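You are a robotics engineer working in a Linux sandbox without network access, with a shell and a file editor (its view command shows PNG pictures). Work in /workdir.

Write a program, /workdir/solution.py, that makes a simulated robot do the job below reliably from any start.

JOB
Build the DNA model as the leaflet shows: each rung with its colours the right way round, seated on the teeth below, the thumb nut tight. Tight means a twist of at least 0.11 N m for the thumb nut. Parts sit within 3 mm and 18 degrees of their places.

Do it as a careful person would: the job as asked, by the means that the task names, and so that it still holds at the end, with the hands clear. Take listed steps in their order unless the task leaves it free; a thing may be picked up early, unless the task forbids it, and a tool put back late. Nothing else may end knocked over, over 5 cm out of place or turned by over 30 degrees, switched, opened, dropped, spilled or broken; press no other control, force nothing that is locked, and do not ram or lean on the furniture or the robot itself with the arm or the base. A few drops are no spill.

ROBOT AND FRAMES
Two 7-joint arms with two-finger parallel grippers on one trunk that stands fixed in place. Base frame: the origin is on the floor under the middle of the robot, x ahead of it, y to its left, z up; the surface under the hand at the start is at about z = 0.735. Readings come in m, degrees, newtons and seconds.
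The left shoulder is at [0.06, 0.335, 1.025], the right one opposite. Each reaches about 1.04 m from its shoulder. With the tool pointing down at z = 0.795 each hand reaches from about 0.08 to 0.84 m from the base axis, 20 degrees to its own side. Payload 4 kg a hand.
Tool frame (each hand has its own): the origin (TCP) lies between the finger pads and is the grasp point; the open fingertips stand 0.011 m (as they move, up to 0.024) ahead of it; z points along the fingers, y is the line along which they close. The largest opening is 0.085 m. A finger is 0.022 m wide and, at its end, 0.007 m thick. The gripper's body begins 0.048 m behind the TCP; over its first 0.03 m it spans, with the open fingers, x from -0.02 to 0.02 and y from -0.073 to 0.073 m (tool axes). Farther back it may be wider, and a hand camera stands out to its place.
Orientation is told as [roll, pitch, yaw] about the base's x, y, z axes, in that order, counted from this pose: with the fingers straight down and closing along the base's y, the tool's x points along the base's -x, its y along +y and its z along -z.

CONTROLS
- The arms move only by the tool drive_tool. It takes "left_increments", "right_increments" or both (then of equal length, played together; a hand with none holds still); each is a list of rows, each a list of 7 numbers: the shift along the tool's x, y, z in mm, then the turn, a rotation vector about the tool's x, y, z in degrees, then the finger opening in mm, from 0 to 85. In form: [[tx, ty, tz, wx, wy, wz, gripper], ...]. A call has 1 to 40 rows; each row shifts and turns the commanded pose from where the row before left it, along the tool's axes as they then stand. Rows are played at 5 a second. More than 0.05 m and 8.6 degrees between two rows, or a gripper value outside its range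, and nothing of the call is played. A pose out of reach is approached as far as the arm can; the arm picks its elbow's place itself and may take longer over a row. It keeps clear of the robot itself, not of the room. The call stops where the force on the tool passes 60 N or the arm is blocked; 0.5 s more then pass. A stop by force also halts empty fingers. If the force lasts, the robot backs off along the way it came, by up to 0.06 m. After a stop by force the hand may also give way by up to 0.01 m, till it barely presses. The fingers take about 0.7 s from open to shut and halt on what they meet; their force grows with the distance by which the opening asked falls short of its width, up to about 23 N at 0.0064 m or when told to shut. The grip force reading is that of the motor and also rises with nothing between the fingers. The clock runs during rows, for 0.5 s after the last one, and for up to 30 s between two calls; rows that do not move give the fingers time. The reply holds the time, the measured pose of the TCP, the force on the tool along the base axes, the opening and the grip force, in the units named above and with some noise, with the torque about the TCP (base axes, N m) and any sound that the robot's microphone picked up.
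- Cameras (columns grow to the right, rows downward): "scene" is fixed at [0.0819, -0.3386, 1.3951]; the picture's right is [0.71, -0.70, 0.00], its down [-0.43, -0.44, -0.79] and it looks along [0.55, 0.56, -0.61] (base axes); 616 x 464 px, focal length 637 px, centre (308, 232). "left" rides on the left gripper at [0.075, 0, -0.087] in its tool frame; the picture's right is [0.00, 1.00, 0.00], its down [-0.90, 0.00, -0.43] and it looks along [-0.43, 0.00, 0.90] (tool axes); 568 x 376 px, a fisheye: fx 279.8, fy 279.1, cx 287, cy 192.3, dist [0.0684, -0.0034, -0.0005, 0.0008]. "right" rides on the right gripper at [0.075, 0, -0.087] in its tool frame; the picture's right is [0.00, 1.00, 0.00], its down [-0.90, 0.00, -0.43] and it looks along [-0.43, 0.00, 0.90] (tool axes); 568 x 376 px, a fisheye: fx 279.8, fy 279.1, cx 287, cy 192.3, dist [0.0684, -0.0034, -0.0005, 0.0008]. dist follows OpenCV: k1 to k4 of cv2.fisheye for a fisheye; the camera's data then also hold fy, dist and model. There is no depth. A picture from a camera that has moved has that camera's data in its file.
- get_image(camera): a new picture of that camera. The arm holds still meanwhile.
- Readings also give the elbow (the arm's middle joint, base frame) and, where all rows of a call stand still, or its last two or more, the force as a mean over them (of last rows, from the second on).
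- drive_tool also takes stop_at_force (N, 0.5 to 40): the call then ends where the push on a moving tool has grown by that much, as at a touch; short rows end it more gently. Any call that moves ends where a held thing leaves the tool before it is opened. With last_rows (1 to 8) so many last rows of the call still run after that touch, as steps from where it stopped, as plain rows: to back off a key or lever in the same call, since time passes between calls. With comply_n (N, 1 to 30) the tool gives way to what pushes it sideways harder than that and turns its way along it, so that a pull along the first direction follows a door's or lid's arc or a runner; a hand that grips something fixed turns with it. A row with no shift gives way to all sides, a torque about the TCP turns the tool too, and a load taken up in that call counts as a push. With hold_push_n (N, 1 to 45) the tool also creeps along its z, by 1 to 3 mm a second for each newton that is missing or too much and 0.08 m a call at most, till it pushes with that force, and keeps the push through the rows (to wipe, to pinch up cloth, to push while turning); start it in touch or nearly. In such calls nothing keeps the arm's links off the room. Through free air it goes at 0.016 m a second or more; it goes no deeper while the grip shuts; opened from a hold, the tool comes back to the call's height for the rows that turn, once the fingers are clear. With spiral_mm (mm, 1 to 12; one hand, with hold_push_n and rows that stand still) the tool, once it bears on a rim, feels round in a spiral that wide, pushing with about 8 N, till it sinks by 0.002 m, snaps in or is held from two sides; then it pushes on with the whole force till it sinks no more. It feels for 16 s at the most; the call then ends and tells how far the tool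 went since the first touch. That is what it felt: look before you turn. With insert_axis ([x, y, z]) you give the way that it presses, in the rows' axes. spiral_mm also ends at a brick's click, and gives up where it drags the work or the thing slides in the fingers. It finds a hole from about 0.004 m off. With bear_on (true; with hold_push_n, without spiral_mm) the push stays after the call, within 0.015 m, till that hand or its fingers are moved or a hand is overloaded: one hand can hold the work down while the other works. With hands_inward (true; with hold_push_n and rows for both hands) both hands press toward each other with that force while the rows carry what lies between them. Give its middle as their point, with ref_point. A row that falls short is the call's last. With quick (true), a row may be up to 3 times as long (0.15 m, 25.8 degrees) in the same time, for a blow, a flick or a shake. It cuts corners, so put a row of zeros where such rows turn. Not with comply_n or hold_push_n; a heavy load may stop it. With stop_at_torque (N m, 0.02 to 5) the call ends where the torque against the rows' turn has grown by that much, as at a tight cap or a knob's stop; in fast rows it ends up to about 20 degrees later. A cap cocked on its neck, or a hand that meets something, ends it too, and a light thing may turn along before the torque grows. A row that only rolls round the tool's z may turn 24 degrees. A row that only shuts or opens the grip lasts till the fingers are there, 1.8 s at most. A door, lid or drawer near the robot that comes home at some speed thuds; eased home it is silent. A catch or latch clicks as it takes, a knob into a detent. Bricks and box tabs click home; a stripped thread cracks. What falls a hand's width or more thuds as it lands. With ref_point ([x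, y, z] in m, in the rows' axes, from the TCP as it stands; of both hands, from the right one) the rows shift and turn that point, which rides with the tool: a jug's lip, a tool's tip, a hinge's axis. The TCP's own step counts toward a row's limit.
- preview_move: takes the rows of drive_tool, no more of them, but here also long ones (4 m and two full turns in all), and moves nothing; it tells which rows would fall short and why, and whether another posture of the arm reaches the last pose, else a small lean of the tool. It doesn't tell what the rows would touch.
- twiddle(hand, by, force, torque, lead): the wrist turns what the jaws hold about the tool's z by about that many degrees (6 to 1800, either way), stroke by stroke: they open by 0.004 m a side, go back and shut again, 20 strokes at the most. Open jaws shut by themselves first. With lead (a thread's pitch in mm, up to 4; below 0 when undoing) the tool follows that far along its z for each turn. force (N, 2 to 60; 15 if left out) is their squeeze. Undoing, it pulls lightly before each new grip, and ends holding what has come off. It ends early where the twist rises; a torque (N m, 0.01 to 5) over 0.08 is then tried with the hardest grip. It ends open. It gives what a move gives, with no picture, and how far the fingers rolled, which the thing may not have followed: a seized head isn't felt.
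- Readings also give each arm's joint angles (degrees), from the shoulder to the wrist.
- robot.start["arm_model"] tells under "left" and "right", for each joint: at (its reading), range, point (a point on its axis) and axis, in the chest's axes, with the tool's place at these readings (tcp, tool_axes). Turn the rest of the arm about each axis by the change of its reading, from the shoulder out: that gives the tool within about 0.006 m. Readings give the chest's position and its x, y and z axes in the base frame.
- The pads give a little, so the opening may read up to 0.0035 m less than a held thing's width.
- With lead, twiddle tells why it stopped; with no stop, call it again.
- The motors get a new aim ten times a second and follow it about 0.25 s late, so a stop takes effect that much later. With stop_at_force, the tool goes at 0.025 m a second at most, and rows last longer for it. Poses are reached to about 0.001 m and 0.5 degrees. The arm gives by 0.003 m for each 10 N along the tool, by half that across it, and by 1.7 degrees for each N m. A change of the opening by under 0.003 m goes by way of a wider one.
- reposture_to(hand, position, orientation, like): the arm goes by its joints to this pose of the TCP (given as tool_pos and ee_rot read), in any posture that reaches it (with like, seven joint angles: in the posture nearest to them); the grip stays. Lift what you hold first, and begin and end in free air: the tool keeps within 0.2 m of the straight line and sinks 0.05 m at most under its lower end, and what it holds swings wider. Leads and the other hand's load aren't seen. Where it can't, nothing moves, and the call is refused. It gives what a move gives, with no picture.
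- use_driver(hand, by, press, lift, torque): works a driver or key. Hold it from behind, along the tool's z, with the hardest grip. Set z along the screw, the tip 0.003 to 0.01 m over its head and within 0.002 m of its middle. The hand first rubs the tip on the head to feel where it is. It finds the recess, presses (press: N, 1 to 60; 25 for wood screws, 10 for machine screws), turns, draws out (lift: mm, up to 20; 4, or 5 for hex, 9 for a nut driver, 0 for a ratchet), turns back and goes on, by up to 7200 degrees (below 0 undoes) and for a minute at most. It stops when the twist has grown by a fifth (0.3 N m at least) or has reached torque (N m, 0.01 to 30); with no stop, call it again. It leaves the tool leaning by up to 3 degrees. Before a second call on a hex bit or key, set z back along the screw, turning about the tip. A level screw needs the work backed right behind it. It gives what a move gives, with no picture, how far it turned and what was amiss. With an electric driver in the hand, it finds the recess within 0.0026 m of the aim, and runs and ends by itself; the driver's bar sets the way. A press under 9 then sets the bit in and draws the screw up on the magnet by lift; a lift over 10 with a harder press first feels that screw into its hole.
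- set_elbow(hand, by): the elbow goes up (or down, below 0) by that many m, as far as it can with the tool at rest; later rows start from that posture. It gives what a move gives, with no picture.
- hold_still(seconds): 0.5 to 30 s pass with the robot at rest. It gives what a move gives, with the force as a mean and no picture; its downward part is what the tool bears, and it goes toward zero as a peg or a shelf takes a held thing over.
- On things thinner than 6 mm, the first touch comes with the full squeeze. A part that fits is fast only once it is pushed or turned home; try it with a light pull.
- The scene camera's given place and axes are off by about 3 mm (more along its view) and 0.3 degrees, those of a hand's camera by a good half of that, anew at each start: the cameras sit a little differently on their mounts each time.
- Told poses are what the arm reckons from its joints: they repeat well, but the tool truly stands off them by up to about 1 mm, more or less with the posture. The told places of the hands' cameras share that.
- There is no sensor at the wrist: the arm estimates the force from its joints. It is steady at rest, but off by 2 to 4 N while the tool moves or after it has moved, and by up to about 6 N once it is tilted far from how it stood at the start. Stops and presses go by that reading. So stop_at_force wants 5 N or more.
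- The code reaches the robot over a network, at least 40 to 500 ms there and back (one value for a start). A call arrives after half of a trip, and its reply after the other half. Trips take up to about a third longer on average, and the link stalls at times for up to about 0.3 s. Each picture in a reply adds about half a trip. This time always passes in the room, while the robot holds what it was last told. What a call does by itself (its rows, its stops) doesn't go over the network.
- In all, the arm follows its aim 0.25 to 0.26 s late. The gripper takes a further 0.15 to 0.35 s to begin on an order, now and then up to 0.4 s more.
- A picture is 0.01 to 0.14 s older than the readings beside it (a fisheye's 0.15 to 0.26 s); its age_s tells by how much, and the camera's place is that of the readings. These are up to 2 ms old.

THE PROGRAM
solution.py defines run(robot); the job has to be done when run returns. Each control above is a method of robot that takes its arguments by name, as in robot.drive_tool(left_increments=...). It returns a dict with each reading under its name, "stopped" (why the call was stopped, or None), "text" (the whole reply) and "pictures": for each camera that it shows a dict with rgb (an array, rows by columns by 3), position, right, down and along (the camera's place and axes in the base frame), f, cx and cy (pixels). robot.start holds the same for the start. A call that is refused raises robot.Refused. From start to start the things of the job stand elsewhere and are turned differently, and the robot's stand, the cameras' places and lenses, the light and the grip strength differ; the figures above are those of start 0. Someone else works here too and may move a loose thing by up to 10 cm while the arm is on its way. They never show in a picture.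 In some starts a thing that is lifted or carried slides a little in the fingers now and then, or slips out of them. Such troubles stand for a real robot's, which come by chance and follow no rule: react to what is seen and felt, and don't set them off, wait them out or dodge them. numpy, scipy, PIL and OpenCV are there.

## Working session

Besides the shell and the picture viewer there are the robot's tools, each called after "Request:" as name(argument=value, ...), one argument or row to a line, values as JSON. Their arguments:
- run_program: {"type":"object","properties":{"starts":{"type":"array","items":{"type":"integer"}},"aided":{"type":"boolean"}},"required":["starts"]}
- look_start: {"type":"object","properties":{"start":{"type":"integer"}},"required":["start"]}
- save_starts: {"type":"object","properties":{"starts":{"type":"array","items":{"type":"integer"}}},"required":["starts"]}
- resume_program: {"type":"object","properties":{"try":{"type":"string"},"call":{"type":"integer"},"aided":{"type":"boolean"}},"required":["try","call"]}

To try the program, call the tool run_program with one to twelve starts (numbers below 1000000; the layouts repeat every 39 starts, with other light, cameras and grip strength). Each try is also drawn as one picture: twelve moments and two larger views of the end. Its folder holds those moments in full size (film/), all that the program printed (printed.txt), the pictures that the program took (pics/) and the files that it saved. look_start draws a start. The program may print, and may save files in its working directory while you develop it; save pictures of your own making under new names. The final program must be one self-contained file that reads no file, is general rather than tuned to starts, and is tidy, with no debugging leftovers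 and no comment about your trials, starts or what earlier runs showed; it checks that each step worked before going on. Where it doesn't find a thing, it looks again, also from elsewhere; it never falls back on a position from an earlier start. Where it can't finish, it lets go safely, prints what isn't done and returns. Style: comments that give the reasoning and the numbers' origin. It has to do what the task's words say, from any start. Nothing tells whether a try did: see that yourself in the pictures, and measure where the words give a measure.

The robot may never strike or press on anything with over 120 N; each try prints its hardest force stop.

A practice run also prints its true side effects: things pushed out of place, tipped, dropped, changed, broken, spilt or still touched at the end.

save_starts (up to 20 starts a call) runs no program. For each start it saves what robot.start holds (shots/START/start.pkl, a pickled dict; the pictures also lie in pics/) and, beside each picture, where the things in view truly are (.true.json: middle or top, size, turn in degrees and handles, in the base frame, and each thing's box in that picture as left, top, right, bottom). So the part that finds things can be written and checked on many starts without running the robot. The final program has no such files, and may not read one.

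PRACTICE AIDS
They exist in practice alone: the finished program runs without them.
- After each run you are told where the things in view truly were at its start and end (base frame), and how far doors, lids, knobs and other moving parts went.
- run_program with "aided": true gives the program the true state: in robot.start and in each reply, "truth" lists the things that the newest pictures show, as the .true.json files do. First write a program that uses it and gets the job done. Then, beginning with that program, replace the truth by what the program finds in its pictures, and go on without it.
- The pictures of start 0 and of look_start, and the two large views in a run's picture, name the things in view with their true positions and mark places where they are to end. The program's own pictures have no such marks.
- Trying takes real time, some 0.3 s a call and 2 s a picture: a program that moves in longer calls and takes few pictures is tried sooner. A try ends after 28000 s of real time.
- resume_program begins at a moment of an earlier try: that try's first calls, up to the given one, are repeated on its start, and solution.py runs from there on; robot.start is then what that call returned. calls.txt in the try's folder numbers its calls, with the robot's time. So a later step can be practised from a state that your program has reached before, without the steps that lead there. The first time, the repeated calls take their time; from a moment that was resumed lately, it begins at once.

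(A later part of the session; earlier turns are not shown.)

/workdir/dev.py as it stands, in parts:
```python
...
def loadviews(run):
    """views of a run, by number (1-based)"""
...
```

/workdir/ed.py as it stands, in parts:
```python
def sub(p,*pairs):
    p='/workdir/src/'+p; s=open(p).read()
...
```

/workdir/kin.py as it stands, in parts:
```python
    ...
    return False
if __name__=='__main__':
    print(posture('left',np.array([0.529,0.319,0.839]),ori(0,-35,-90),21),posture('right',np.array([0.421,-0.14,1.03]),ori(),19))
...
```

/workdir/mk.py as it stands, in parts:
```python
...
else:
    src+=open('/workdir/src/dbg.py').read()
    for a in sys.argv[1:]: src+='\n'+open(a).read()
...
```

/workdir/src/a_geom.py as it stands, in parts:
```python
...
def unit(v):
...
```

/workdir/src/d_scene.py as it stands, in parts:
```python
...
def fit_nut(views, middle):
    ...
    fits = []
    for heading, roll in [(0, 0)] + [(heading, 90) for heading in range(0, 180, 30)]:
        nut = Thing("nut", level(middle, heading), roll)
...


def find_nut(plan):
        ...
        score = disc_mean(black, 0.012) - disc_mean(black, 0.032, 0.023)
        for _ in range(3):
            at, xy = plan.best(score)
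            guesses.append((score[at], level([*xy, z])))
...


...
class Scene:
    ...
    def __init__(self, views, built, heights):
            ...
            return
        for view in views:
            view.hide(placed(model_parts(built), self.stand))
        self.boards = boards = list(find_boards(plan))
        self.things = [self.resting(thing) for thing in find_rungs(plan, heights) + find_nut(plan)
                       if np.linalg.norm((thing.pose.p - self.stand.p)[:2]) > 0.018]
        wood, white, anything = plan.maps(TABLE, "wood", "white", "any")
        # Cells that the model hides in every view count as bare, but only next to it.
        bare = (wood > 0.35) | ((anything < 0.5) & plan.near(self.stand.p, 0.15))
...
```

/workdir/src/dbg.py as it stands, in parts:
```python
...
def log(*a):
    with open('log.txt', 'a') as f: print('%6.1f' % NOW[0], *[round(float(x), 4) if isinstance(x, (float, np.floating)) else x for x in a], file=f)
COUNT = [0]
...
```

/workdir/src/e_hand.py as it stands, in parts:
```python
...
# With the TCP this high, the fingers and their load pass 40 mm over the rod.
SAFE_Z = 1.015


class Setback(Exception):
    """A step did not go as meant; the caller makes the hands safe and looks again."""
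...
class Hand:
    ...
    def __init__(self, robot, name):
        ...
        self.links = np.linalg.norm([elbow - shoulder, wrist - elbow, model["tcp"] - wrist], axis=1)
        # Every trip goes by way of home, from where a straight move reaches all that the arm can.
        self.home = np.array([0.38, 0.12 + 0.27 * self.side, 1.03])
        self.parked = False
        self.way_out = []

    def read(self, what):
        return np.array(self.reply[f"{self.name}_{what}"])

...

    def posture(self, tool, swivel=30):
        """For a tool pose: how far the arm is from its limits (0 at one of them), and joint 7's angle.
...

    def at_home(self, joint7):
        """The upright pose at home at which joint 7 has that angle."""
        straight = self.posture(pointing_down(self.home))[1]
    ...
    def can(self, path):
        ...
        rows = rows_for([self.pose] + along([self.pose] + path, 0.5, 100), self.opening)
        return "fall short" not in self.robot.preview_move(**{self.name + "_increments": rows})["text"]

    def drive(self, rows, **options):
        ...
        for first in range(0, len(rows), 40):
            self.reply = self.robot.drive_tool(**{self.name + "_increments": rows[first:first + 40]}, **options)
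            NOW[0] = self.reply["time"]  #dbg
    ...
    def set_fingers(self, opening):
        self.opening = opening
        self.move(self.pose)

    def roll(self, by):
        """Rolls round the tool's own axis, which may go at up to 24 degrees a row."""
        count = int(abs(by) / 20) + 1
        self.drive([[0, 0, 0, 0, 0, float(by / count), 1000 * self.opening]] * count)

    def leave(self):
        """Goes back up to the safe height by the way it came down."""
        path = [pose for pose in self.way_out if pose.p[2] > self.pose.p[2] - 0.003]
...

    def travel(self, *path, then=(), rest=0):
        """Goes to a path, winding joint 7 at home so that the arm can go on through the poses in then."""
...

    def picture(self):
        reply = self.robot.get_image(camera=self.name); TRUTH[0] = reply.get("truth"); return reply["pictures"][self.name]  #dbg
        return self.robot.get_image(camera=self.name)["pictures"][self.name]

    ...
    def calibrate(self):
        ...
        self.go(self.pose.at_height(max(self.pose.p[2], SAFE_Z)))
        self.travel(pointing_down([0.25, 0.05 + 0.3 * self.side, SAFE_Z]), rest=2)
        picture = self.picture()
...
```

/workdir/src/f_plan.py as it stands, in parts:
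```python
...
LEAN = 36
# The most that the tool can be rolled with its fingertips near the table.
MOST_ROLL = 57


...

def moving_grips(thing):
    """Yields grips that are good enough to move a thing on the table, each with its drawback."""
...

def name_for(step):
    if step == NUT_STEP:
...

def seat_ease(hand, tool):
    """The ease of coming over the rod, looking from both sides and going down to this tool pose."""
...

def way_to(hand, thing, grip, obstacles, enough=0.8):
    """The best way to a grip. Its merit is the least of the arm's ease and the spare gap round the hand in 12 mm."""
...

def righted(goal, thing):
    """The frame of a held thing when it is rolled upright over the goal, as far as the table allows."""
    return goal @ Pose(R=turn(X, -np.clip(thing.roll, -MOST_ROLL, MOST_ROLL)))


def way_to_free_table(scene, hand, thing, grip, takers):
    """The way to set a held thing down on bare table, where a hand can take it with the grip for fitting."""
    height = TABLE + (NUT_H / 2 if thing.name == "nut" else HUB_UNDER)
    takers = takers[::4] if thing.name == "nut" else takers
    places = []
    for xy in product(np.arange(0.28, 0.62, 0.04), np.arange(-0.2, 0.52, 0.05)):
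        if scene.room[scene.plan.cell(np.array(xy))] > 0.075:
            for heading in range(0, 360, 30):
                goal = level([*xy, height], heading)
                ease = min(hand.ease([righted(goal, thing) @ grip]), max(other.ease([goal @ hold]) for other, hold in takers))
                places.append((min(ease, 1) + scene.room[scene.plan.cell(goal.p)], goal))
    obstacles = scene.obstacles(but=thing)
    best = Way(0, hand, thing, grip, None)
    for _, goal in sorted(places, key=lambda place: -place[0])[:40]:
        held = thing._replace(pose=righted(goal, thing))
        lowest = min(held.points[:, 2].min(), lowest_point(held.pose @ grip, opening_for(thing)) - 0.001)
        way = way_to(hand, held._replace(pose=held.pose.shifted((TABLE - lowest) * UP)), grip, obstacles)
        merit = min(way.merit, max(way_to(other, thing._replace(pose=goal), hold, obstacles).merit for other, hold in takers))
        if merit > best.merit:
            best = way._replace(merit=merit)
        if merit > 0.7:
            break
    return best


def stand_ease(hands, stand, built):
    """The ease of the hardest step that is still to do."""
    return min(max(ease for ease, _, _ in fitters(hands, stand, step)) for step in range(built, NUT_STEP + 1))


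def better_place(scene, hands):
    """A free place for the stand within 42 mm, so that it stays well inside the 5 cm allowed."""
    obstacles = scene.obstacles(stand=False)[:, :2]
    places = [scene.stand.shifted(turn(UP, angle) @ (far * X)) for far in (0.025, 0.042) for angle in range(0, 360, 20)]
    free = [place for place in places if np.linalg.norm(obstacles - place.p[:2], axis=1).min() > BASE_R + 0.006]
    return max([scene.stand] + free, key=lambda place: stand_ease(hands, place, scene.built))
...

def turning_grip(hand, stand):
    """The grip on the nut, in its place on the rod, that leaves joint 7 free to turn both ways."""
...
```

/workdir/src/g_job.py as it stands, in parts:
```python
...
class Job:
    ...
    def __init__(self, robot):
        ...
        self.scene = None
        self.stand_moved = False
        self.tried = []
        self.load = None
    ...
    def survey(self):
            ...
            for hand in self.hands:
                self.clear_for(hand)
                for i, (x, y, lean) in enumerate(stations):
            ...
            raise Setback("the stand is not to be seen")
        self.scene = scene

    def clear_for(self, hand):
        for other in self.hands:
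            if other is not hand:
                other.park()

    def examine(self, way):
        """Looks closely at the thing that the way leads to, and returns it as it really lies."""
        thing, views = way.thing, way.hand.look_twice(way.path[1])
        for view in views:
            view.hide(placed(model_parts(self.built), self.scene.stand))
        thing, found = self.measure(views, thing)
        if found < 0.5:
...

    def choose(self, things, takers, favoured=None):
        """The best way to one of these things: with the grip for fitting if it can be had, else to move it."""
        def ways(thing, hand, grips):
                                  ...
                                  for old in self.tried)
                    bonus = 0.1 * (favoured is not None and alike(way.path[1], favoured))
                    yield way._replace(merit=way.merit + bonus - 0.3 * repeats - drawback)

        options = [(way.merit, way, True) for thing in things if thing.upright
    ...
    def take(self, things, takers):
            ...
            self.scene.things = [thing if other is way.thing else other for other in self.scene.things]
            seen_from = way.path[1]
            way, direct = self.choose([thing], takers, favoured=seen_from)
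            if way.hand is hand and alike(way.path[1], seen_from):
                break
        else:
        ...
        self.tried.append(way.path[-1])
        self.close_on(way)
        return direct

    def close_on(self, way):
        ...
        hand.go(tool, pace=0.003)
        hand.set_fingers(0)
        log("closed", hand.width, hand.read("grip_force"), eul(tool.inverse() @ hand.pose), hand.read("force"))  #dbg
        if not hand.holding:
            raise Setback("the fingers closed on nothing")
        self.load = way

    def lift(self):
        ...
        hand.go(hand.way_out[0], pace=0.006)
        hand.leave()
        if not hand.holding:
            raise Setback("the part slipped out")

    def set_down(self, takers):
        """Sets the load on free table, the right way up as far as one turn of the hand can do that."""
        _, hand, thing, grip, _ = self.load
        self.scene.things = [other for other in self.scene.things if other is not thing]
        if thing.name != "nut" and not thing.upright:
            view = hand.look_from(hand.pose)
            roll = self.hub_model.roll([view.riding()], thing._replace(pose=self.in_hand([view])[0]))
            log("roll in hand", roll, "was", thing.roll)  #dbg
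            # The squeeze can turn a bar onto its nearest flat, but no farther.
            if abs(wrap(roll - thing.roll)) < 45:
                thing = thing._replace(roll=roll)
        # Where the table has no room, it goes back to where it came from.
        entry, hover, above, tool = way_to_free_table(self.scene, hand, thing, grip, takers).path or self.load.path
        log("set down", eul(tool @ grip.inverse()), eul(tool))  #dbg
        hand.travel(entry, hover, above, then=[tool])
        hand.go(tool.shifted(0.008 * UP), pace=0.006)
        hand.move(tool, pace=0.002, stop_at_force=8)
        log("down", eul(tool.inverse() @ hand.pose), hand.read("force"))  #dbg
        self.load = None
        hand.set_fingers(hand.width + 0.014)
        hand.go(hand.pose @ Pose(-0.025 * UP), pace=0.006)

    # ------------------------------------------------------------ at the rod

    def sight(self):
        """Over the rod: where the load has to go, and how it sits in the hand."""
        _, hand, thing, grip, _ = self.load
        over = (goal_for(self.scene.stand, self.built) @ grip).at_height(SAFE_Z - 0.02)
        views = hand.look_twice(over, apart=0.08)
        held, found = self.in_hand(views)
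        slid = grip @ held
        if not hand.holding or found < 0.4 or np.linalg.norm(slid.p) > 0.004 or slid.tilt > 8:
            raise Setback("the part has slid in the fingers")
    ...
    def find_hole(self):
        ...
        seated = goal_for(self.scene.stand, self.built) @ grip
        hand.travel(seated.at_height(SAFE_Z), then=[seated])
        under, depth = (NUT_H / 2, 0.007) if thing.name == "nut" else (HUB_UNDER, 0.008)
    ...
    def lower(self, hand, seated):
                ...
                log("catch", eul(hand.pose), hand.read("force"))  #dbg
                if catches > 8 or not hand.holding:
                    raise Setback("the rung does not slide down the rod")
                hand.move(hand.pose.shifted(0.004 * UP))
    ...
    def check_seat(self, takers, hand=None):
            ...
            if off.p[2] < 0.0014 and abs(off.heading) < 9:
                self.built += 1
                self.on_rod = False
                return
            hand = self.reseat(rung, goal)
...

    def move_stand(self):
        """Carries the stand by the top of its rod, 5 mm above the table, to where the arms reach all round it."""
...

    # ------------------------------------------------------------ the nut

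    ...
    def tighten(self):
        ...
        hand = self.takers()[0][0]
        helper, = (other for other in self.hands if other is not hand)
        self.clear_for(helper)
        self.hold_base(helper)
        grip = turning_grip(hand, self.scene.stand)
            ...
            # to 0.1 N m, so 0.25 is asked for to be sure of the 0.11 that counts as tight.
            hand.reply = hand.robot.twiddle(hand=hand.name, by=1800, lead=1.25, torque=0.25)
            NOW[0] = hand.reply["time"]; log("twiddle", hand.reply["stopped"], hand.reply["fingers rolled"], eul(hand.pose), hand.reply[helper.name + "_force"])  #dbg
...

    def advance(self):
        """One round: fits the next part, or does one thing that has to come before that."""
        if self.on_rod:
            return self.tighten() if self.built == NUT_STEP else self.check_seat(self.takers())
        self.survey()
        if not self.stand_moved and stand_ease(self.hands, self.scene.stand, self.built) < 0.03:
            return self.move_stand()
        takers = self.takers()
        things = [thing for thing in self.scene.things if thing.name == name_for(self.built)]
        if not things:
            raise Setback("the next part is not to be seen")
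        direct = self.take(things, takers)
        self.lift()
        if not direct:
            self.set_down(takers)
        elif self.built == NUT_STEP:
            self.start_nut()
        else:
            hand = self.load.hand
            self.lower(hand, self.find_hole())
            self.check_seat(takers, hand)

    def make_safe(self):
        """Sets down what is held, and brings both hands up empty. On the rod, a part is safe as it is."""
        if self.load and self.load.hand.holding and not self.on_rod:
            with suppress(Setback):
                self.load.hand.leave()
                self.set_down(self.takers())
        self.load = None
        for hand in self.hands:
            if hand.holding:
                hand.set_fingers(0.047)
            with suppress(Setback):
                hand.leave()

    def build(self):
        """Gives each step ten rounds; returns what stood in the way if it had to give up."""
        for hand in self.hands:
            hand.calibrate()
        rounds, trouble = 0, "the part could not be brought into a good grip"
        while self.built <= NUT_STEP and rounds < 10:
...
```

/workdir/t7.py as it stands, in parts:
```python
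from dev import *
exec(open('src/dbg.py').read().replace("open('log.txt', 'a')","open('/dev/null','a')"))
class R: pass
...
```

```bash
cd /workdir && sed -n 206,276p runs/016_start20/log.txt | grep -v -e swivel -e "===" | cut -c1-190; echo; sed -n 174,183p runs/016_start22/log.txt | cut -c1-190; echo; sed -n 122,133p runs/016_start33/log.txt | cut -c1-190
```

```text
1814.2 way right direct 0.69 [396.6, 0.6, 745.2, 0.0, 2.1, 0.7] [11.1, -1.6, 18.9, 180.0, 36.0, -8.0]
1831.7 examine 193 yellow [398.5, 0.6, 746.0, 0.0, 2.1, 0.8] -90 0.8 [1.9 0.  0.7] TRUE blue and  d=[0.5, -0.4, -0.0] yaw 1.0 tilt 90
1831.7 way left FERRY 0.81 [398.5, 0.6, 746.0, 0.0, 2.1, 0.8] [29.0, 0.0, 20.2, 180.0, 18.0, 0.0]
1856.5 examine 195 yellow [399.8, 1.5, 744.4, 0.0, 2.1, 1.0] -90 0.73 [ 1.3  0.9 -1.5] TRUE blue and  d=[1.8, 0.5, -1.6] yaw 1.0 tilt 90
1863.7 closed 0.0092 28.5 [0.6, 0.3, -0.4, -0.3, 0.2, 0.1] [-0.6  1.1  0.3]
1869.5 in hand 196 [1.8, -0.1, -0.0, 0.0, 0.4, -0.2] 0.93 TRUE blue and  d=[2.4, 0.5, -0.2] yaw 1.0 tilt 90
1869.5 roll in hand -90 was -90
1869.5 set down [440.0, 100.0, 761.5, 57.0, 0.0, 150.0] [427.2, 124.8, 771.3, -123.0, 0.0, 150.0]
1881.9 down [0.1, 0.3, 0.1, 0.0, -0.1, -0.1] [ 1.7 -0.2  2.7]
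1927.5 survey 202 [678.8, 51.3, 735.0, 0.0, 0.0, -57.6] ryn
1927.5 way right direct 0.68 [433.8, 96.2, 744.5, -0.0, -2.2, 145.9] [11.1, -1.6, 18.9, 180.0, 36.0, -8.0]
1941.7 examine 204 yellow [434.1, 97.1, 745.9, -0.0, -2.3, 146.0] -90 0.78 [0.3 0.9 1.4] TRUE blue and  d=[-0.9, 1.1, -0.1] yaw 146.0 tilt 90
1949.0 closed 0.0148 29.0 [-0.0, 0.2, -0.5, 0.1, -0.0, -0.4] [-0.6  0.4  0.6]
1955.1 in hand 205 [0.8, 0.0, -0.0, -0.0, -0.7, 1.8] 0.65 TRUE blue and  d=[-0.5, 3.0, 0.0] yaw 145.0 tilt 90
1955.1 roll in hand -90 was -90
1955.1 set down [360.0, -100.0, 763.9, 57.0, 0.0, 0.0] [347.7, -116.7, 774.8, -117.7, 18.7, 31.4]
1965.8 down [1.1, -1.1, 0.3, 0.4, -0.1, 0.2] [-0.5 -0.3  0.7]
2020.0 survey 211 [678.9, 51.3, 735.0, 0.0, 0.0, -57.4] yrn
2020.0 way right direct 0.8 [357.2, -95.6, 746.0, -0.0, 1.4, 1.4] [11.1, -1.6, 18.9, 180.0, 36.0, -8.0]
2036.9 examine 213 yellow [359.4, -95.5, 746.2, -0.1, 2.0, 0.8] -90 0.81 [2.3 0.1 0.2] TRUE blue and  d=[0.4, -0.5, 0.2] yaw 1.0 tilt 90
2044.0 closed 0.0148 28.5 [0.6, 0.1, -0.1, -0.1, 0.2, 0.1] [-0.4 -1.1  0.4]
2049.2 in hand 214 [0.5, 0.0, 0.2, -0.0, -2.1, 1.2] 0.65 TRUE blue and  d=[1.8, -2.0, 0.4] yaw 0.0 tilt 89
2049.2 roll in hand 80 was -90
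2049.2 set down [360.0, 50.0, 763.9, 57.0, 0.0, 0.0] [347.7, 33.3, 774.8, -117.7, 18.7, 31.4]
2059.2 down [-0.1, -0.2, 0.3, -0.0, -0.1, -0.0] [-0.6  1.4  1.9]
2112.8 survey 220 [678.9, 51.3, 735.0, 0.0, 0.0, -57.8] ryn
2112.8 way right direct 0.8 [356.2, 53.5, 745.6, 0.0, -1.6, -1.3] [11.1, -1.6, 18.9, 180.0, 36.0, -8.0]
2128.7 examine 222 yellow [358.3, 53.4, 746.3, 0.0, -2.3, -1.5] -90 0.82 [ 2.1 -0.1  0.6] TRUE blue and  d=[0.3, -0.6, 0.3] yaw -1.0 tilt 90
2128.7 way left FERRY 0.84 [358.3, 53.4, 746.3, 0.0, -2.3, -1.5] [-12.3, 0.0, 19.9, 180.0, 36.0, 0.0]
2152.7 examine 224 yellow [359.7, 54.1, 745.4, 0.0, -2.3, -1.5] -90 0.83 [ 1.5  0.7 -0.9] TRUE blue and  d=[1.7, 0.1, -0.6] yaw -1.0 tilt 90
2159.5 closed 0.0092 29.0 [0.2, -0.8, -0.1, 0.1, 0.4, -0.3] [0.5 0.8 0. ]
2165.2 in hand 225 [-0.5, -0.1, 1.0, 0.0, -0.5, -0.4] 0.69 TRUE blue and  d=[1.8, 0.2, 0.1] yaw -2.0 tilt 90
2165.2 roll in hand -90 was -90
2165.2 set down [360.0, -200.0, 761.0, 57.0, 0.0, 120.0] [383.7, -207.1, 772.0, -121.7, 9.7, 135.2]
2179.5 down [-1.0, -0.8, 0.6, -0.3, -0.2, 0.2] [1.8 0.4 0.6]
2227.8 survey 231 [678.6, 51.0, 735.0, 0.0, 0.0, -57.8] rn
2278.9 survey 237 [678.5, 50.7, 735.0, 0.0, 0.0, -57.6] rn
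2278.9 SETBACK the next part is not to be seen
2330.2 survey 243 [679.0, 51.4, 735.0, 0.0, 0.0, -57.5] yrn
2330.2 way right direct 0.3 [462.8, 258.7, 744.4, -0.0, -0.2, -100.5] [11.1, -1.6, 18.9, 180.0, 36.0, -8.0]
2343.2 examine 245 yellow [463.1, 258.1, 744.5, -0.0, -0.3, -100.8] 0 0.81 [ 0.3 -0.6  0.1] TRUE blue and  d=[-1.9, -0.9, -0.5] yaw -101.0 tilt 0
2349.3 closed 0.0216 28.1 [0.0, 0.4, 0.8, -0.2, 0.1, -0.2] [0.8 0.3 1.4]
2369.4 in hand 247 [0.0, -0.0, 0.7, -0.0, 0.6, -0.2] 0.82 TRUE blue and  d=[-0.7, -0.7, -0.0] yaw -109.0 tilt 1
2369.4 rod 247 [678.1, 50.6, 734.8, -0.0, 0.1, -57.3] 0.84 [678.6  50.4 948.5] 0.93
2376.0 poke [0. 0. 0.] [-0.1 -0.1 -8.3] [-1.2  2.7  0.4]
2380.5 seated [-0.1 -0.  -0.1] [-0.7 -0.5  1.3]
2386.2 top 0.88 1
2386.2 rod 249 [678.4, 50.6, 734.2, 0.0, 0.1, -57.5] 0.79 [678.6  50.4 947.9] 0.92
2386.2 check 249 [0.5, -0.2, -0.3, -0.0, -0.1, 0.2] TRUE blue and  d=[-1.7, -1.0, -0.4] yaw -108.0 tilt 0
2439.1 survey 255 [679.2, 51.3, 735.0, 0.0, 0.0, -57.5] rn
2439.1 way left direct 0.08 [729.7, -124.9, 752.4, 0.1, 4.6, -27.0] [-11.1, 1.6, 18.9, 180.0, 36.0, 172.0]
2466.2 examine 257 red [729.4, -123.4, 754.1, 0.2, 6.6, -26.3] 0 0.85 [-0.3  1.5  1.7] TRUE green and d=[-0.6, 1.6, 0.1] yaw -26.0 tilt 7
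2472.4 closed 0.022 28.8 [-1.6, -0.2, -1.9, -0.2, -0.2, 0.2] [-1.4 -0.6  1.8]
2493.3 in hand 259 [0.1, 0.0, 0.0, -0.0, 0.4, -1.7] 0.04 TRUE green and d=[-0.2, 4.9, 1.6] yaw -95.0 tilt 3
2493.3 SETBACK the part has slid in the fingers
2494.7 set down [400.0, 50.0, 744.5, 0.0, 0.0, 60.0] [393.1, 41.2, 763.4, 180.0, 36.0, -128.0]
2509.1 down [-1.6, -0.3, -1.3, 0.1, 0.1, -0.2] [2.5 1.4 2.5]

1495.9 survey 164 [420.8, 140.8, 735.0, 0.0, 0.0, -43.6] ryn
1495.9 way left direct 0.46 [350.6, 8.8, 747.7, 0.0, 2.0, -113.5] [11.1, -1.6, 18.9, 180.0, 36.0, -8.0]
1519.7 examine 166 yellow [352.4, 9.1, 744.5, 0.0, 2.2, -113.8] 90 0.82 [ 1.9  0.3 -3.2] TRUE blue and  d=[1.4, -0.9, -1.5] yaw -114.0 tilt 90
1526.3 closed 0.0 29.3 [-0.8, -0.1, 0.2, -0.3, 0.2, -0.2] [0.1 1.  3.6]
1526.3 SETBACK the fingers closed on nothing
1528.3 === step 9 round 3 cpu 120
1562.3 survey 172 [420.9, 140.8, 735.0, 0.0, 0.0, -43.6] ryn
1562.3 way left FERRY 0.8 [393.4, -77.5, 747.5, -0.0, 0.8, -115.2] [-23.5, 0.0, 18.0, 180.0, 0.0, 0.0]
1587.7 examine 174 yellow [395.7, -78.2, 745.4, 0.0, -2.0, -115.7] 90 0.81 [ 2.3 -0.7 -2.1] TRUE blue and  d=[0.7, -1.2, -0.6] yaw -116.0 tilt 90
1594.3 closed 0.0092 36.7 [0.3, -0.1, 0.3, 0.0, 0.1, -0.3] [-0.9  1.   3. ]

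1093.5 === step 7 round 3 cpu 78
1135.0 survey 123 [550.6, 35.6, 735.0, 0.0, 0.0, -56.6] rryryn
1135.0 way left direct 0.76 [395.8, 343.2, 744.4, 0.0, 2.1, 157.6] [-11.1, 1.6, 18.9, 180.0, 36.0, 172.0]
1156.8 examine 125 red [396.9, 343.2, 744.7, 0.0, 2.2, 157.5] -90 0.63 [1.1 0.  0.3] TRUE green and d=[-0.1, -0.8, -1.3] yaw 158.0 tilt 90
1163.2 closed 0.0 34.3 [-0.1, 0.2, -0.1, -0.2, 0.1, -0.1] [-4.1 -0.1  1.3]
1163.2 SETBACK the fingers closed on nothing
1166.3 === step 7 round 4 cpu 84
1178.8 swivel left 70 [0.283 0.579 1.281] [-46.1  53.4 -93.1  79.1  59.9  91.2 143.4]
1201.2 survey 131 [550.4, 35.5, 735.0, 0.0, 0.0, -56.7] rryryn
1201.2 way left direct 0.8 [355.5, 258.9, 744.4, -0.0, 2.2, 154.4] [-11.1, 1.6, 18.9, 180.0, 36.0, 172.0]
1221.1 examine 133 red [356.6, 259.2, 744.8, -0.0, 2.3, 154.4] -90 0.7 [1.  0.4 0.4] TRUE green and d=[-0.4, -0.8, -1.2] yaw 154.0 tilt 90
1227.8 closed 0.0097 42.7 [-0.6, 0.4, -0.5, -0.2, 0.2, 0.4] [-4.3  0.9  2.5]
```

```bash
cd /workdir && cp -r src src_016
cat > /tmp/e1.py <<'E'
import sys; sys.path.insert(0,'/workdir')
from ed import *
# ---------------- scene
sub('d_scene.py',
'''        for view in views:
            view.hide(placed(model_parts(built), self.stand))
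        self.boards = boards = list(find_boards(plan))
        self.things = [self.resting(thing) for thing in find_rungs(plan, heights) + find_nut(plan)
                       if np.linalg.norm((thing.pose.p - self.stand.p)[:2]) > 0.018]
        wood, white, anything = plan.maps(TABLE, "wood", "white", "any")
''',
'''        # A fallen rung may lie on the base, so the base is only hidden for the search for the nut.
        base, helix = np.split(np.arange(len(model_parts(built))), [2])
        for view in views:
            view.hide(placed(model_parts(built)[2:], self.stand))
        rungs = find_rungs(plan, heights)
        for view in views:
            view.hide(placed(STAND_PARTS, self.stand))
        self.boards = boards = list(find_boards(plan))
        self.things = [self.resting(thing) for thing in rungs + find_nut(plan)
                       if np.linalg.norm((thing.pose.p - self.stand.p)[:2]) > 0.018]
        wood, white, anything = plan.maps(TABLE, "wood", "white", "any")
        self.front = plan.xy[np.argmax(np.mean(wood > 0.35, axis=1) > 0.4), 0, 0]
''',
'''        base, helix = np.split(np.arange(len(model_parts(built))), [2])
''','',
'for heading in range(0, 180, 30)]:','for heading in range(-180, 0, 30)]:')
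# ---------------- hand
sub('e_hand.py',
'''        # Every trip goes by way of home, from where a straight move reaches all that the arm can.
        self.home = np.array([0.38, 0.12 + 0.27 * self.side, 1.03])
''','''        # Every trip goes by way of home, from where a straight move reaches all that the arm can.
        self.home = np.array([0.4, 0.12 + 0.25 * self.side, 1.03])
        self.grip_width = 0.0
''',
'''    def read(self, what):
''','''    def call(self, control, **arguments):
        try:
            return getattr(self.robot, control)(**arguments)
        except self.robot.Refused as refusal:
            raise Setback(f"the robot refused {control}: {refusal}") from refusal

    def read(self, what):
''',
'''    def posture(self, tool''','''    def check_grip(self):
        """A part that slides to a thinner place, or leaves the rod between the pads, changes the width by over 3 mm."""
        if not self.holding or abs(self.width - self.grip_width) > 0.003:
            raise Setback("the part slipped")

    def posture(self, tool''',
'''    def at_home(self, joint7):
''','''    def drawn_in(self, pose):
        """The pose, brought nearer to the shoulder if the arm could else not look from both sides of it."""
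        inward = unit((self.shoulder - pose.p) * (1, 1, 0))
        options = []
        for back in (0, 0.02, 0.04, 0.06):
            near = pose.shifted(back * inward)
            options.append((self.ease([near @ Pose(0.04 * Y), near @ Pose(-0.04 * Y)]), near))
            if options[-1][0] > 0.1:
                break
        return max(options, key=lambda option: option[0])[1]

    def at_home(self, joint7):
''',
'''self.robot.preview_move(**{self.name + "_increments": rows})["text"]''','''self.call("preview_move", **{self.name + "_increments": rows})["text"]''',
'''self.robot.drive_tool(**{self.name''','''self.call("drive_tool", **{self.name''',
'''        self.opening = opening
        self.move(self.pose)
''','''        self.opening = opening
        self.move(self.pose)

    def grasp(self):
        self.set_fingers(0)
        self.grip_width = self.width
        log("closed", self.width, self.read("grip_force"), self.read("force"))  #dbg
        if not self.holding:
            raise Setback("the fingers closed on nothing")
''',
'''        return self.robot.get_image(camera=self.name)["pictures"][self.name]''','''        return self.call("get_image", camera=self.name)["pictures"][self.name]''',
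'pointing_down([0.25, 0.05 + 0.3 * self.side, SAFE_Z])','pointing_down([0.32, 0.05 + 0.25 * self.side, SAFE_Z])')
cut('e_hand.py','    def travel(','    def picture(','''    def route(self, *path):
        """Poses at home that wind joint 7 so that the arm can go on through the path; None if there are none."""
        aim = self.posture(path[0])[1]
        for joint7 in (aim, aim - 360 * np.sign(aim)):
            # Joint 7 ends at 175 degrees, and the arm's own choice of elbow shifts it by up to 20.
            angles = np.clip([self.read("joint angles")[6], joint7], -155, 155)
            via = [self.at_home(angle) for angle in np.linspace(*angles, 4)]
            if abs(joint7) < 230 and self.can([*via, *path]):
                return via
        return None

    def travel(self, *path, then=(), rest=0):
        """Goes to a path by way of home, in a posture from which it can go on through the poses in then."""
        self.leave()
        via = self.route(*path, *then)
        if via is None:
            log("no route", [eul(p) for p in (*path, *then)], self.read("joint angles"))  #dbg
            raise Setback(f"the {self.name} arm cannot reach {np.round(path[-1].p, 2)}")
        self.way_out = list(path[::-1])
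        self.go(*via, *path, rest=rest)

    def go_home(self):
        self.travel(self.at_home(np.clip(self.read("joint angles")[6], -150, 150)))

    def park(self):
        """Waits on its own side, at least 0.2 m from wherever the other wrist may go."""
        if self.parked:
            return
        self.travel(pointing_down([0.3, 0.05 + 0.5 * self.side, 1.03]))
        log("park", self.name, self.read("joint angles"))  #dbg
        # With its shoulder the other way round, the arm would meet the end of joint 1 over the table.
        if np.abs(self.read("joint angles") - AT_REST)[:5].max() > 100:
            with suppress(Setback):
                self.reply = self.call("reposture_to", hand=self.name, like=AT_REST,
                                       position=self.read("tool_pos").tolist(), orientation=self.read("ee_rot").tolist())
            log("repostured", self.read("joint angles"), eul(self.pose), self.reply["stopped"])  #dbg
        self.parked = True

''')
sub('e_hand.py','SAFE_Z = 1.015\n','SAFE_Z = 1.015\n# Joint angles of a waiting arm with its elbow up and a little outward.\nAT_REST = [-60, 15, -40, 110, 10, 65, 160]\n')
# ---------------- plan
sub('f_plan.py','''# The most that the tool can be rolled with its fingertips near the table.
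MOST_ROLL = 57
''','''# A thing that is rolled by up to this much is righted by turning the hand as it sets it down.
MOST_ROLL = 45
''')
cut('f_plan.py','def moving_grips(','def name_for(','''def ball_grip(place, lean):
    """The ball's middle lies 6 mm inside the pads' end and, with a lean, 6 mm inside their lower edge."""
    R = pointing_down((0, 0, 0), 0, lean).R
    return Pose(place * X - R @ (0.005 * np.sign(lean), 0, 0.018), R)


def moving_grips(thing):
    """Yields grips that are good enough to move a thing, each with its drawback."""
    if thing.name == "nut":
        # Standing on its rim, it is taken from the side from which a swing of the hand lays it flat.
        for side, lean in product([270] if thing.roll else range(0, 360, 45), (0, 18, 36)):
            yield grip_at(0, side, lean, 0.0037), lean / 1000
        return
    # The hub is the surest hold on a rung that is not rolled. A ball fits the pads at any
    # roll. The bar is hardly longer than a pad is wide, so it allows of little lean.
    square = abs(thing.roll) <= 10
    for side, (lean, roll) in product((0, 180), ((0, 0), (18, 0), (36, 0), (-15, 0), (0, 10), (0, -10))):
        frame, drawback = Pose(R=turn(UP, side) @ turn(X, roll)), abs(lean) / 600 + abs(roll) / 100
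        yield frame @ grip_at(0, 0, lean, 0.006), drawback + (0 if square else 0.15)
        for end in (1, -1):
            yield frame @ ball_grip(end * BALL_AT, lean), drawback + (0.12 if square else 0)
            if lean < 30:
                yield frame @ grip_at(end * 0.023, 0, lean, 0.006), drawback + (0.05 if square else 0.2)


''')
cut('f_plan.py','def seat_ease(','def way_to(','''def over_rod(hand, tool):
    """For a tool pose on the stand: where the hand comes in, and where it looks from."""
    return hand.drawn_in(tool.at_height(SAFE_Z)), hand.drawn_in(tool.at_height(SAFE_Z - 0.02))


def seat_ease(hand, tool):
    """The ease of coming over the rod, looking from both sides and going down to this tool pose."""
    entry, over = over_rod(hand, tool)
    return hand.ease([entry, over @ Pose(0.04 * Y), over @ Pose(-0.04 * Y), tool.at_height(SAFE_Z - 0.022), tool])


def fitters(hands, stand, step):
    """Each hand and grip for fitting the part of that step, with the ease it would have on the stand."""
    goal = goal_for(stand, step)
    if step == NUT_STEP:
        # The nut is round, so how it was taken does not matter on the rod.
        eases = [seat_ease(hand, goal @ turning_grip(hand, stand)) for hand in hands]
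        return [(ease, hand, grip) for ease, hand in zip(eases, hands) for grip in NUT_GRIPS]
    return [(seat_ease(hand, goal @ grip), hand, grip) for hand in hands for grip in RUNG_GRIPS]


''')
cut('f_plan.py','def righted(','def turning_grip(','''def righted(goal, thing):
    """The frame of a held thing as it is set down at the goal. The nut falls flat from 45 degrees."""
    roll = thing.roll if abs(thing.roll) <= MOST_ROLL else MOST_ROLL * (thing.name == "nut")
    return goal @ Pose(R=turn(X, -roll))


def way_to_free_table(scene, hand, thing, grip, takers):
    """The way to set a held thing down on bare table, where a hand can take it with the grip for fitting."""
    height = TABLE + (NUT_H / 2 if thing.name == "nut" else HUB_UNDER)
    takers = takers[::4] if thing.name == "nut" else takers
    places = []
    for inward, y in product(np.arange(0.11, 0.4, 0.04), np.arange(-0.2, 0.52, 0.05)):
        point = np.array([scene.front + inward, y, height])
        room = scene.room[scene.plan.cell(point)]
        for heading in range(0, 360, 30) if room > 0.075 else ():
            goal = level(point, heading)
            ease = min(hand.ease([righted(goal, thing) @ grip]), max(other.ease([goal @ hold]) for other, hold in takers))
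            # Away from the table's edge, a part that slips as it is lifted stays on the table.
            places.append((min(ease, 0.8) + room + 3 * min(inward, 0.19), goal))
    obstacles = scene.obstacles(but=thing)
    best = Way(0, hand, thing, grip, None)
    for _, goal in sorted(places, key=lambda place: -place[0])[:60]:
        held = thing._replace(pose=righted(goal, thing))
        lowest = min(held.points[:, 2].min(), lowest_point(held.pose @ grip, opening_for(thing)) - 0.001)
        way = way_to(hand, held._replace(pose=held.pose.shifted((TABLE - lowest) * UP)), grip, obstacles)
        if way.merit > best.merit:
            retake = max(way_to(other, thing._replace(pose=goal), hold, obstacles).merit for other, hold in takers)
            best = max(best, way._replace(merit=min(way.merit, max(retake, 0.01))), key=lambda option: option.merit)
        if best.merit > 0.6:
            break
    return best


def meetings(scene, load, taker):
    """How the other hand can take a rolled rung from its upper side; best first.

    Each entry holds the taker's grip and, for both hands, a pose 80 mm back and the pose at the rung.
    """
    hold = Pose(R=turn(X, -load.thing.roll)) @ load.grip
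    giver = hold.apply(surface([Part(hull.points, None) for hull in hand_hulls(0.04)], 0.005))
    grips = [(grip, drawback) for grip, drawback in moving_grips(load.thing._replace(roll=0))
             if clearance([grip], 0.04, giver) > 0.008]
    # In front of the trunk and beside the stand, so high that a hand on its side clears the rod by 25 mm.
    place = scene.front + 0.2, scene.stand.p[1] - 0.17, 1.05
    options = []
    for heading, roll in product(range(0, 360, 20), range(-90, 91, 15)):
        rung = level(place, heading) @ Pose(R=turn(X, roll))
        for grip, drawback in grips:
            paths = {hand: [tool @ Pose(-0.08 * UP), tool] for hand, tool in ((load.hand, rung @ hold), (taker, rung @ grip))}
            # Each hand points in from its own side, and neither points upward.
            facing = -sum(hand.side * path[1].R[1, 2] for hand, path in paths.items())
            if facing > 0.6 and all(path[1].R[2, 2] < 0.2 for path in paths.values()):
                ease = min(0.6, facing - 0.5, *(hand.ease(path) for hand, path in paths.items()))
                options.append((ease - drawback, grip, paths))
    return [option[1:] for option in sorted(options, key=lambda option: -option[0])]


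def stand_ease(hands, stand, built):
    """The ease of the hardest step that is still to do."""
    return min(max(ease for ease, _, _ in fitters(hands, stand, step)) for step in range(built, NUT_STEP + 1))


def better_place(scene, hands):
    """The shortest free shift of the stand that lets the arms do all the steps with ease."""
    obstacles = scene.obstacles(stand=False)[:, :2]
    shifts = [np.zeros(3)]
    for way in disc(1, 0, sides=12):
        for far in (0.022, 0.044, 0.066, 0.088):
            if np.linalg.norm(obstacles - (scene.stand.p + far * way)[:2], axis=1).min() < BASE_R + 0.006:
                break
            shifts.append(far * way)
    return max(shifts, key=lambda shift: min(stand_ease(hands, scene.stand.shifted(shift), scene.built), 0.15)
               - np.linalg.norm(shift))


def way_at_rod(hand, thing, grip):
    """The way to a grip on the stand, where nothing else is near."""
    tool = thing.pose @ grip
    above = tool.shifted(0.025 * UP)
    hover = hand.drawn_in(above.shifted(-0.04 * tool.R[:, 2]))
    return Way(0, hand, thing, grip, [hand.drawn_in(hover.at_height(max(SAFE_Z, hover.p[2]))), hover, above, tool])


''')
# ---------------- job
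sub('g_job.py',
'''        self.stand_moved = False
''','''        self.tight = False
        self.stand_shift = np.zeros(3)
''',
'''        self.scene = scene

''','''        self.scene = scene
        # A part that slips bounces by up to 0.15 m, so it is carried well away from the table's edges and the stand.
        for hand in self.hands:
            hand.home = np.array([scene.front + 0.2, scene.stand.p[1] + 0.25 * hand.side, 1.03])

    def other(self, hand):
        return self.hands[1 - self.hands.index(hand)]

''',
'''    def clear_for(self, hand):
        for other in self.hands:
            if other is not hand:
                other.park()

''','',
'self.clear_for(hand)','self.other(hand).park()',
'''        helper, = (other for other in self.hands if other is not hand)
        self.clear_for(helper)
''','''        helper = self.other(hand)
        hand.park()
''',
'''            view.hide(placed(model_parts(self.built), self.scene.stand))
        thing, found''','''            view.hide(placed(model_parts(self.built)[0 if thing.name == "nut" else 2:], self.scene.stand))
        thing, found''',
'def choose(self, things, takers, favoured=None):','def choose(self, things, takers, seen_from=None, bonus=0.0):',
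'''                    bonus = 0.1 * (favoured is not None and alike(way.path[1], favoured))
                    yield way._replace(merit=way.merit + bonus - 0.3 * repeats - drawback)
''','''                    at_hand = seen_from is not None and hand is seen_from.hand and alike(way.path[1], seen_from.path[1])
                    yield way._replace(merit=way.merit + bonus * at_hand - 0.3 * repeats - drawback)
''',
'''        for _ in range(3):
            log("way"''','''        # Each close look may call for another grip; the longer that goes on, the more one at hand is favoured.
        for bonus in (0.05, 0.3, 0.8):
            log("way"''',
'''            seen_from = way.path[1]
            way, direct = self.choose([thing], takers, favoured=seen_from)
            if way.hand is hand and alike(way.path[1], seen_from):
''','''            seen_from = way
            way, direct = self.choose([thing], takers, seen_from, bonus)
            if way.hand is hand and alike(way.path[1], seen_from.path[1]):
''',
'''        self.close_on(way)
        return direct
''','''        log("grip", direct, eul(way.grip))  #dbg
        self.close_on(way)
        self.load = way
        self.scene.things = [other for other in self.scene.things if other is not thing]
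        return direct
''',
'''        hand.set_fingers(0)
        log("closed", hand.width, hand.read("grip_force"), eul(tool.inverse() @ hand.pose), hand.read("force"))  #dbg
        if not hand.holding:
            raise Setback("the fingers closed on nothing")
        self.load = way
''','''        hand.grasp()
''',
'''        hand.leave()
        if not hand.holding:
            raise Setback("the part slipped out")
''','''        hand.leave()
        hand.check_grip()

    def hand_over(self, takers):
        """Passes a rung that lay on its side or back to the other hand, which can then set it down upright."""
        giver, taker = self.load.hand, self.other(self.load.hand)
        left, right = self.hands
        giver.go_home()
        for grip, paths in meetings(self.scene, self.load, taker)[:12]:
            if all(hand.route(*path) for hand, path in paths.items()):
                break
        else:
            raise Setback("the hands cannot meet")
        upright = self.load.thing._replace(roll=0)
        way = way_to_free_table(self.scene, taker, upright, grip, takers)
        log("meet", eul(grip), [(h.name, eul(p[1])) for h, p in paths.items()])  #dbg
        if way.path is None:
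            raise Setback("the table has no room for the rung")
        # They meet near the right hand's home, so that hand comes first and leaves last.
        taker.opening = opening_for(upright)
        for hand in (right, left):
            hand.travel(paths[hand][0], then=paths[hand][1:])
        giver.go(paths[giver][1], pace=0.02)
        giver.check_grip()
        taker.go(paths[taker][1], pace=0.005, stop_at_force=14)
        log("met", [h.read("joint angles") for h in self.hands], taker.reply["left_force"], taker.reply["right_force"]); taker.look()  #dbg
        taker.grasp()
        self.load = way
        giver.set_fingers(opening_for(upright))
        giver.go(paths[giver][0], pace=0.02)
        taker.go(paths[taker][0], pace=0.02)
        left.go_home()
        giver.park()
''')
cut('g_job.py','    def set_down(','        log("set down"','''    def set_down(self, takers):
        """Sets the load on free table or, where there is none, back where it came from."""
        _, hand, thing, grip, path = self.load
        entry, hover, above, tool = way_to_free_table(self.scene, hand, thing, grip, takers).path or path
''')
sub('g_job.py',
'''        hand.set_fingers(hand.width + 0.014)
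''','''        hand.set_fingers(opening_for(thing))
''',
'''        over = (goal_for(self.scene.stand, self.built) @ grip).at_height(SAFE_Z - 0.02)
''','''        _, over = over_rod(hand, goal_for(self.scene.stand, self.built) @ grip)
''',
'''        if not hand.holding or found < 0.4 or''','''        hand.check_grip()
        if found < 0.4 or''',
'hand.travel(seated.at_height(SAFE_Z), then=[seated])','hand.travel(over_rod(hand, seated)[0], then=[seated.at_height(SAFE_Z - 0.022), seated])',
'''                if not hand.holding:
                    raise Setback("the part slipped out")
                if start''','''                hand.check_grip()
                if start''',
'''                if catches > 8 or not hand.holding:
''','''                hand.check_grip()
                if catches > 8:
''',
'''        self.close_on(way)
        hand.go(*[pose''','''        self.close_on(way)
        hand.go(*[pose''')
cut('g_job.py','    def move_stand(','    # ------------------------------------------------------------ the nut','''    def move_stand(self, shift):
        """Carries the stand by the top of its rod, 5 mm above the table."""
        log("move stand", eul(self.scene.stand), shift)  #dbg
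        # The pads reach 18 mm down the rod, but stay 2 mm above the teeth of the newest rung.
        depth = min(0.018, ROD_H - SEAT_H - self.built * PITCH - 0.006)
        top = Thing("rod", level(self.scene.stand.apply(ROD_H * UP)))
        ways = [way_at_rod(hand, top, grip_at(0, side, LEAN, depth)) for hand in self.hands for side in range(0, 360, 15)]
        _, hand, _, grip, path = max(ways, key=lambda way: way.hand.ease(way.path + [way.path[-1].shifted(shift)]))
        self.other(hand).park()
        hand.opening = 0.047
        hand.travel(*path[:2], then=path[2:])
        stand = self.find_rod(hand.look_twice(path[1]))
        self.close_on(way_at_rod(hand, top._replace(pose=level(stand.apply(ROD_H * UP))), grip))
        start = hand.pose
        hand.move(start.shifted(0.005 * UP), pace=0.004)
        hand.move(start.shifted(shift + 0.005 * UP), pace=0.004, stop_at_force=12)
        self.stand_shift += (hand.pose.p - start.p) * (1, 1, 0)
        hand.way_out = [hand.pose.shifted(0.055 * UP)]
        hand.go(hand.pose.at_height(start.p[2]), pace=0.002, rest=2)
        hand.set_fingers(0.047)

''')
sub('g_job.py',
'hand.robot.twiddle(hand=hand.name,','hand.call("twiddle", hand=hand.name,',
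'''                self.built += 1
                return
        raise Setback("the nut does not run down tight")''','''                self.tight = True
                return self.withdraw()
        raise Setback("the nut does not run down tight")''')
cut('g_job.py','    def advance(',None,'''    def advance(self):
        """One round: fits the next part, or does one thing that has to come before or after that."""
        if self.tight:
            self.survey()
            return self.move_stand(-self.stand_shift + 0.03 * unit(self.stand_shift))
        if self.on_rod:
            return self.tighten() if self.built == NUT_STEP else self.check_seat(self.takers())
        self.survey()
        if stand_ease(self.hands, self.scene.stand, self.built) < 0.08:
            shift = better_place(self.scene, self.hands)
            if shift.any():
                return self.move_stand(shift)
        takers = self.takers()
        things = [thing for thing in self.scene.things if thing.name == name_for(self.built)]
        if not things:
            raise Setback("the next part is not to be seen")
        direct = self.take(things, takers)
        self.lift()
        if not direct:
            if self.built < NUT_STEP and abs(self.load.thing.roll) > MOST_ROLL:
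                self.hand_over(takers)
            self.set_down(takers)
        elif self.built == NUT_STEP:
            self.start_nut()
        else:
            hand = self.load.hand
            self.lower(hand, self.find_hole())
            self.check_seat(takers, hand)

    def make_safe(self):
        """Sets down what is held, and takes both hands away empty. On the rod, a part is safe as it is."""
        carrier = self.load.hand if self.load and self.load.hand.holding and not self.on_rod else None
        for hand in self.hands:
            if hand.holding and hand is not carrier:
                hand.set_fingers(0.047)
        if carrier:
            with suppress(Setback):
                self.other(carrier).park()
                self.set_down(self.takers())
            if carrier.holding:
                carrier.set_fingers(0.047)
        self.load = None
        self.withdraw()

    def withdraw(self):
        """The higher hand goes first: it would else be in the way of one that holds the base."""
        for hand in sorted(self.hands, key=lambda hand: -hand.pose.p[2]):
            with suppress(Setback):
                hand.park()

    @property
    def done(self):
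        """The stand has to end within 5 cm of where it was."""
        return self.tight and np.linalg.norm(self.stand_shift) < 0.046

    def build(self):
        """Gives each step twelve rounds; returns what stood in the way if it had to give up."""
        for hand in self.hands:
            hand.calibrate()
        rounds, trouble = 0, "the part could not be brought into a good grip"
        while not self.done and rounds < 12:
            built = self.built
            log("=== step", built, "round", rounds, "cpu", round(time.process_time()))  #dbg
            try:
                self.advance()
            except Setback as setback:
                trouble = str(setback)
                log("SETBACK", trouble)  #dbg
                self.make_safe()
            rounds += 1
            if self.built > built:
                rounds, self.tried = 0, []
        return trouble


def run(robot):
    job = Job(robot)
    trouble = job.build()
    job.withdraw()
    if not job.tight:
        print(f"Not done: {job.built} of {NUT_STEP} rungs are on and the nut is not tight, because {trouble}.")
    elif not job.done:
        print(f"The model is built, but the stand is not back in its place, because {trouble}.")
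''')
E
python /tmp/e1.py && python mk.py && cat > t9.py <<'E'
from dev import *
exec(open('src/dbg.py').read().replace("open('log.txt', 'a')","open('/dev/null','a')"))
class R: pass
def job(run,ns=range(1,7),built=0):
    g=loadviews(run); V=[g(n) for n in ns]; s=int(run.split('start')[1])
    rb=R(); rb.start=truth.start(s%39); J=Job(rb); J.built=built
    J.scene=Scene(V,built,(0.753,)); return J
if __name__=='__main__':
  for run in ('016_start33','016_start21'):
    J=job(run); sc=J.scene; print(run,sc.front,''.join(t.name[0] for t in sc.things))
    t=sc.things[0]
    for roll in (90,-90,140,-180,50):
        th=t._replace(roll=roll); out=[]
        G=list(moving_grips(th))
        for hand in J.hands:
            for i,(grip,d) in enumerate(G):
                if i>=len(G)//2 or (i%3): continue
                t0=time.time(); M=meetings(sc,Way(0,hand,th,grip,None),J.other(hand))
                out.append('%.2f'%min(h.ease(p) for h,p in M[0][1].items()) if M else 'NONE')
        print(roll,' '.join(out),'%.1fs'%(time.time()-t0))
E
timeout 550 python t9.py
```

```text
1753 lines
016_start33 0.28200000000000014 rrrryyyryyrn
90 0.97 0.81 1.06 0.71 0.60 0.62 0.73 0.81 1.06 0.99 1.21 1.10 0.97 0.82 0.61 0.73 0.91 0.97 0.79 0.69 0.7s
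-90 0.91 0.86 1.21 0.77 0.82 0.71 0.77 0.76 0.99 0.82 1.06 1.15 0.92 0.73 0.54 0.61 0.90 0.99 1.22 0.82 0.7s
140 1.54 1.15 1.37 1.55 0.81 0.77 1.28 1.18 1.60 1.34 0.62 0.91 0.69 0.96 0.72 0.70 0.64 0.91 0.80 0.86 0.5s
-180 1.29 1.15 1.36 1.32 0.87 0.78 1.50 1.15 1.36 1.32 1.36 1.36 1.32 0.68 0.89 1.14 1.17 1.24 1.44 1.54 0.5s
50 0.96 1.26 0.93 NONE NONE NONE 0.82 0.21 1.24 1.19 0.53 0.95 1.11 NONE NONE NONE 0.49 0.70 0.85 1.19 0.4s
016_start21 0.18600000000000003 ryrryyrrryyn
90 0.78 0.70 1.14 1.05 0.68 0.64 0.95 0.96 1.07 0.65 0.61 1.18 0.83 0.83 1.14 0.99 0.96 1.07 1.20 1.21 0.6s
-90 0.83 0.79 0.61 0.90 0.83 0.69 1.23 1.20 0.68 1.23 1.14 1.32 0.82 1.25 1.00 0.90 0.91 0.64 0.61 1.25 0.7s
140 0.62 0.59 0.76 0.85 0.70 0.62 0.63 0.81 0.81 0.79 0.69 0.97 0.67 0.60 0.70 1.29 0.61 0.61 0.91 0.79 0.5s
-180 0.64 1.04 0.89 0.79 1.03 0.79 0.62 1.04 1.04 0.60 0.73 0.64 0.64 0.86 0.64 0.86 0.69 0.78 0.64 0.76 0.4s
50 0.78 1.40 0.62 NONE NONE NONE 0.78 0.84 1.00 1.52 0.84 1.34 0.98 NONE NONE NONE 0.76 0.74 0.98 1.52 0.4s
```

```bash
cd /workdir && cat > /tmp/e2.py <<'E'
import sys; sys.path.insert(0,'/workdir')
from ed import *
cut('g_job.py','        # They meet near the right','    def set_down(','''        taker.opening = opening_for(upright)
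        # They meet near the right hand's home, so that hand comes first and, whatever happens, leaves last.
        try:
            for hand in (right, left):
                hand.travel(paths[hand][0], then=paths[hand][1:])
            giver.go(paths[giver][1], pace=0.02)
            giver.check_grip()
            taker.go(paths[taker][1], pace=0.005, stop_at_force=14)
            log("met", [h.read("joint angles") for h in self.hands], taker.reply["left_force"], taker.reply["right_force"]); taker.look()  #dbg
            taker.grasp()
            self.load = way
            giver.set_fingers(opening_for(upright))
            for hand in (giver, taker):
                hand.go(paths[hand][0], pace=0.02)
        finally:
            left.go_home()
        giver.park()

''')
E
python /tmp/e2.py; cat > src/xflip.py <<'E'
def run(robot):
    job = Job(robot)
    for hand in job.hands: hand.calibrate()
    fake = [180, 90, -90]; last = None
    real = job.examine
    for i in range(5):
        try:
            job.survey()
            T = {tuple(t['centre']): t for t in TRUTH[0] or []}
            for m in VIEWS_T[-6:]:
                T.update({tuple(t['centre']): t for t in m or []})
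            odd = [np.array(t['centre']) for t in T.values() if 'and' in t['name'] and 'rung' in t['name'] and t['tilt'] > 20]
            rungs = [t for t in job.scene.things if t.name != 'nut']
            things = [t for t in rungs if any(np.linalg.norm(t.pose.p - p) < 0.01 for p in odd)]
            log('ODD', len(odd), len(things), [t['tilt'] for t in T.values() if t['tilt'] > 20])
            job.examine = real
            if not things:
                things = [min(rungs, key=lambda t: t.pose.p[0])]
                f = fake.pop(0) if fake else 180
                job.examine = lambda way: real(way)._replace(roll=f)
            takers = job.takers()
            direct = job.take(things, takers)
            job.lift()
            if abs(job.load.thing.roll) > MOST_ROLL: job.hand_over(takers)
            job.set_down(takers)
        except Setback as e:
            log('SETBACK', e); job.make_safe()
    job.survey()
    log('END', [t['tilt'] for m in VIEWS_T[-6:] for t in m if t['tilt'] > 20])
    job.withdraw()
VIEWS_T = []
_keep = keep
def keep(view, hand):
    VIEWS_T.append(TRUTH[0]); _keep(view, hand)
E
python mk.py src/xflip.py
```

```text
1790 lines
```

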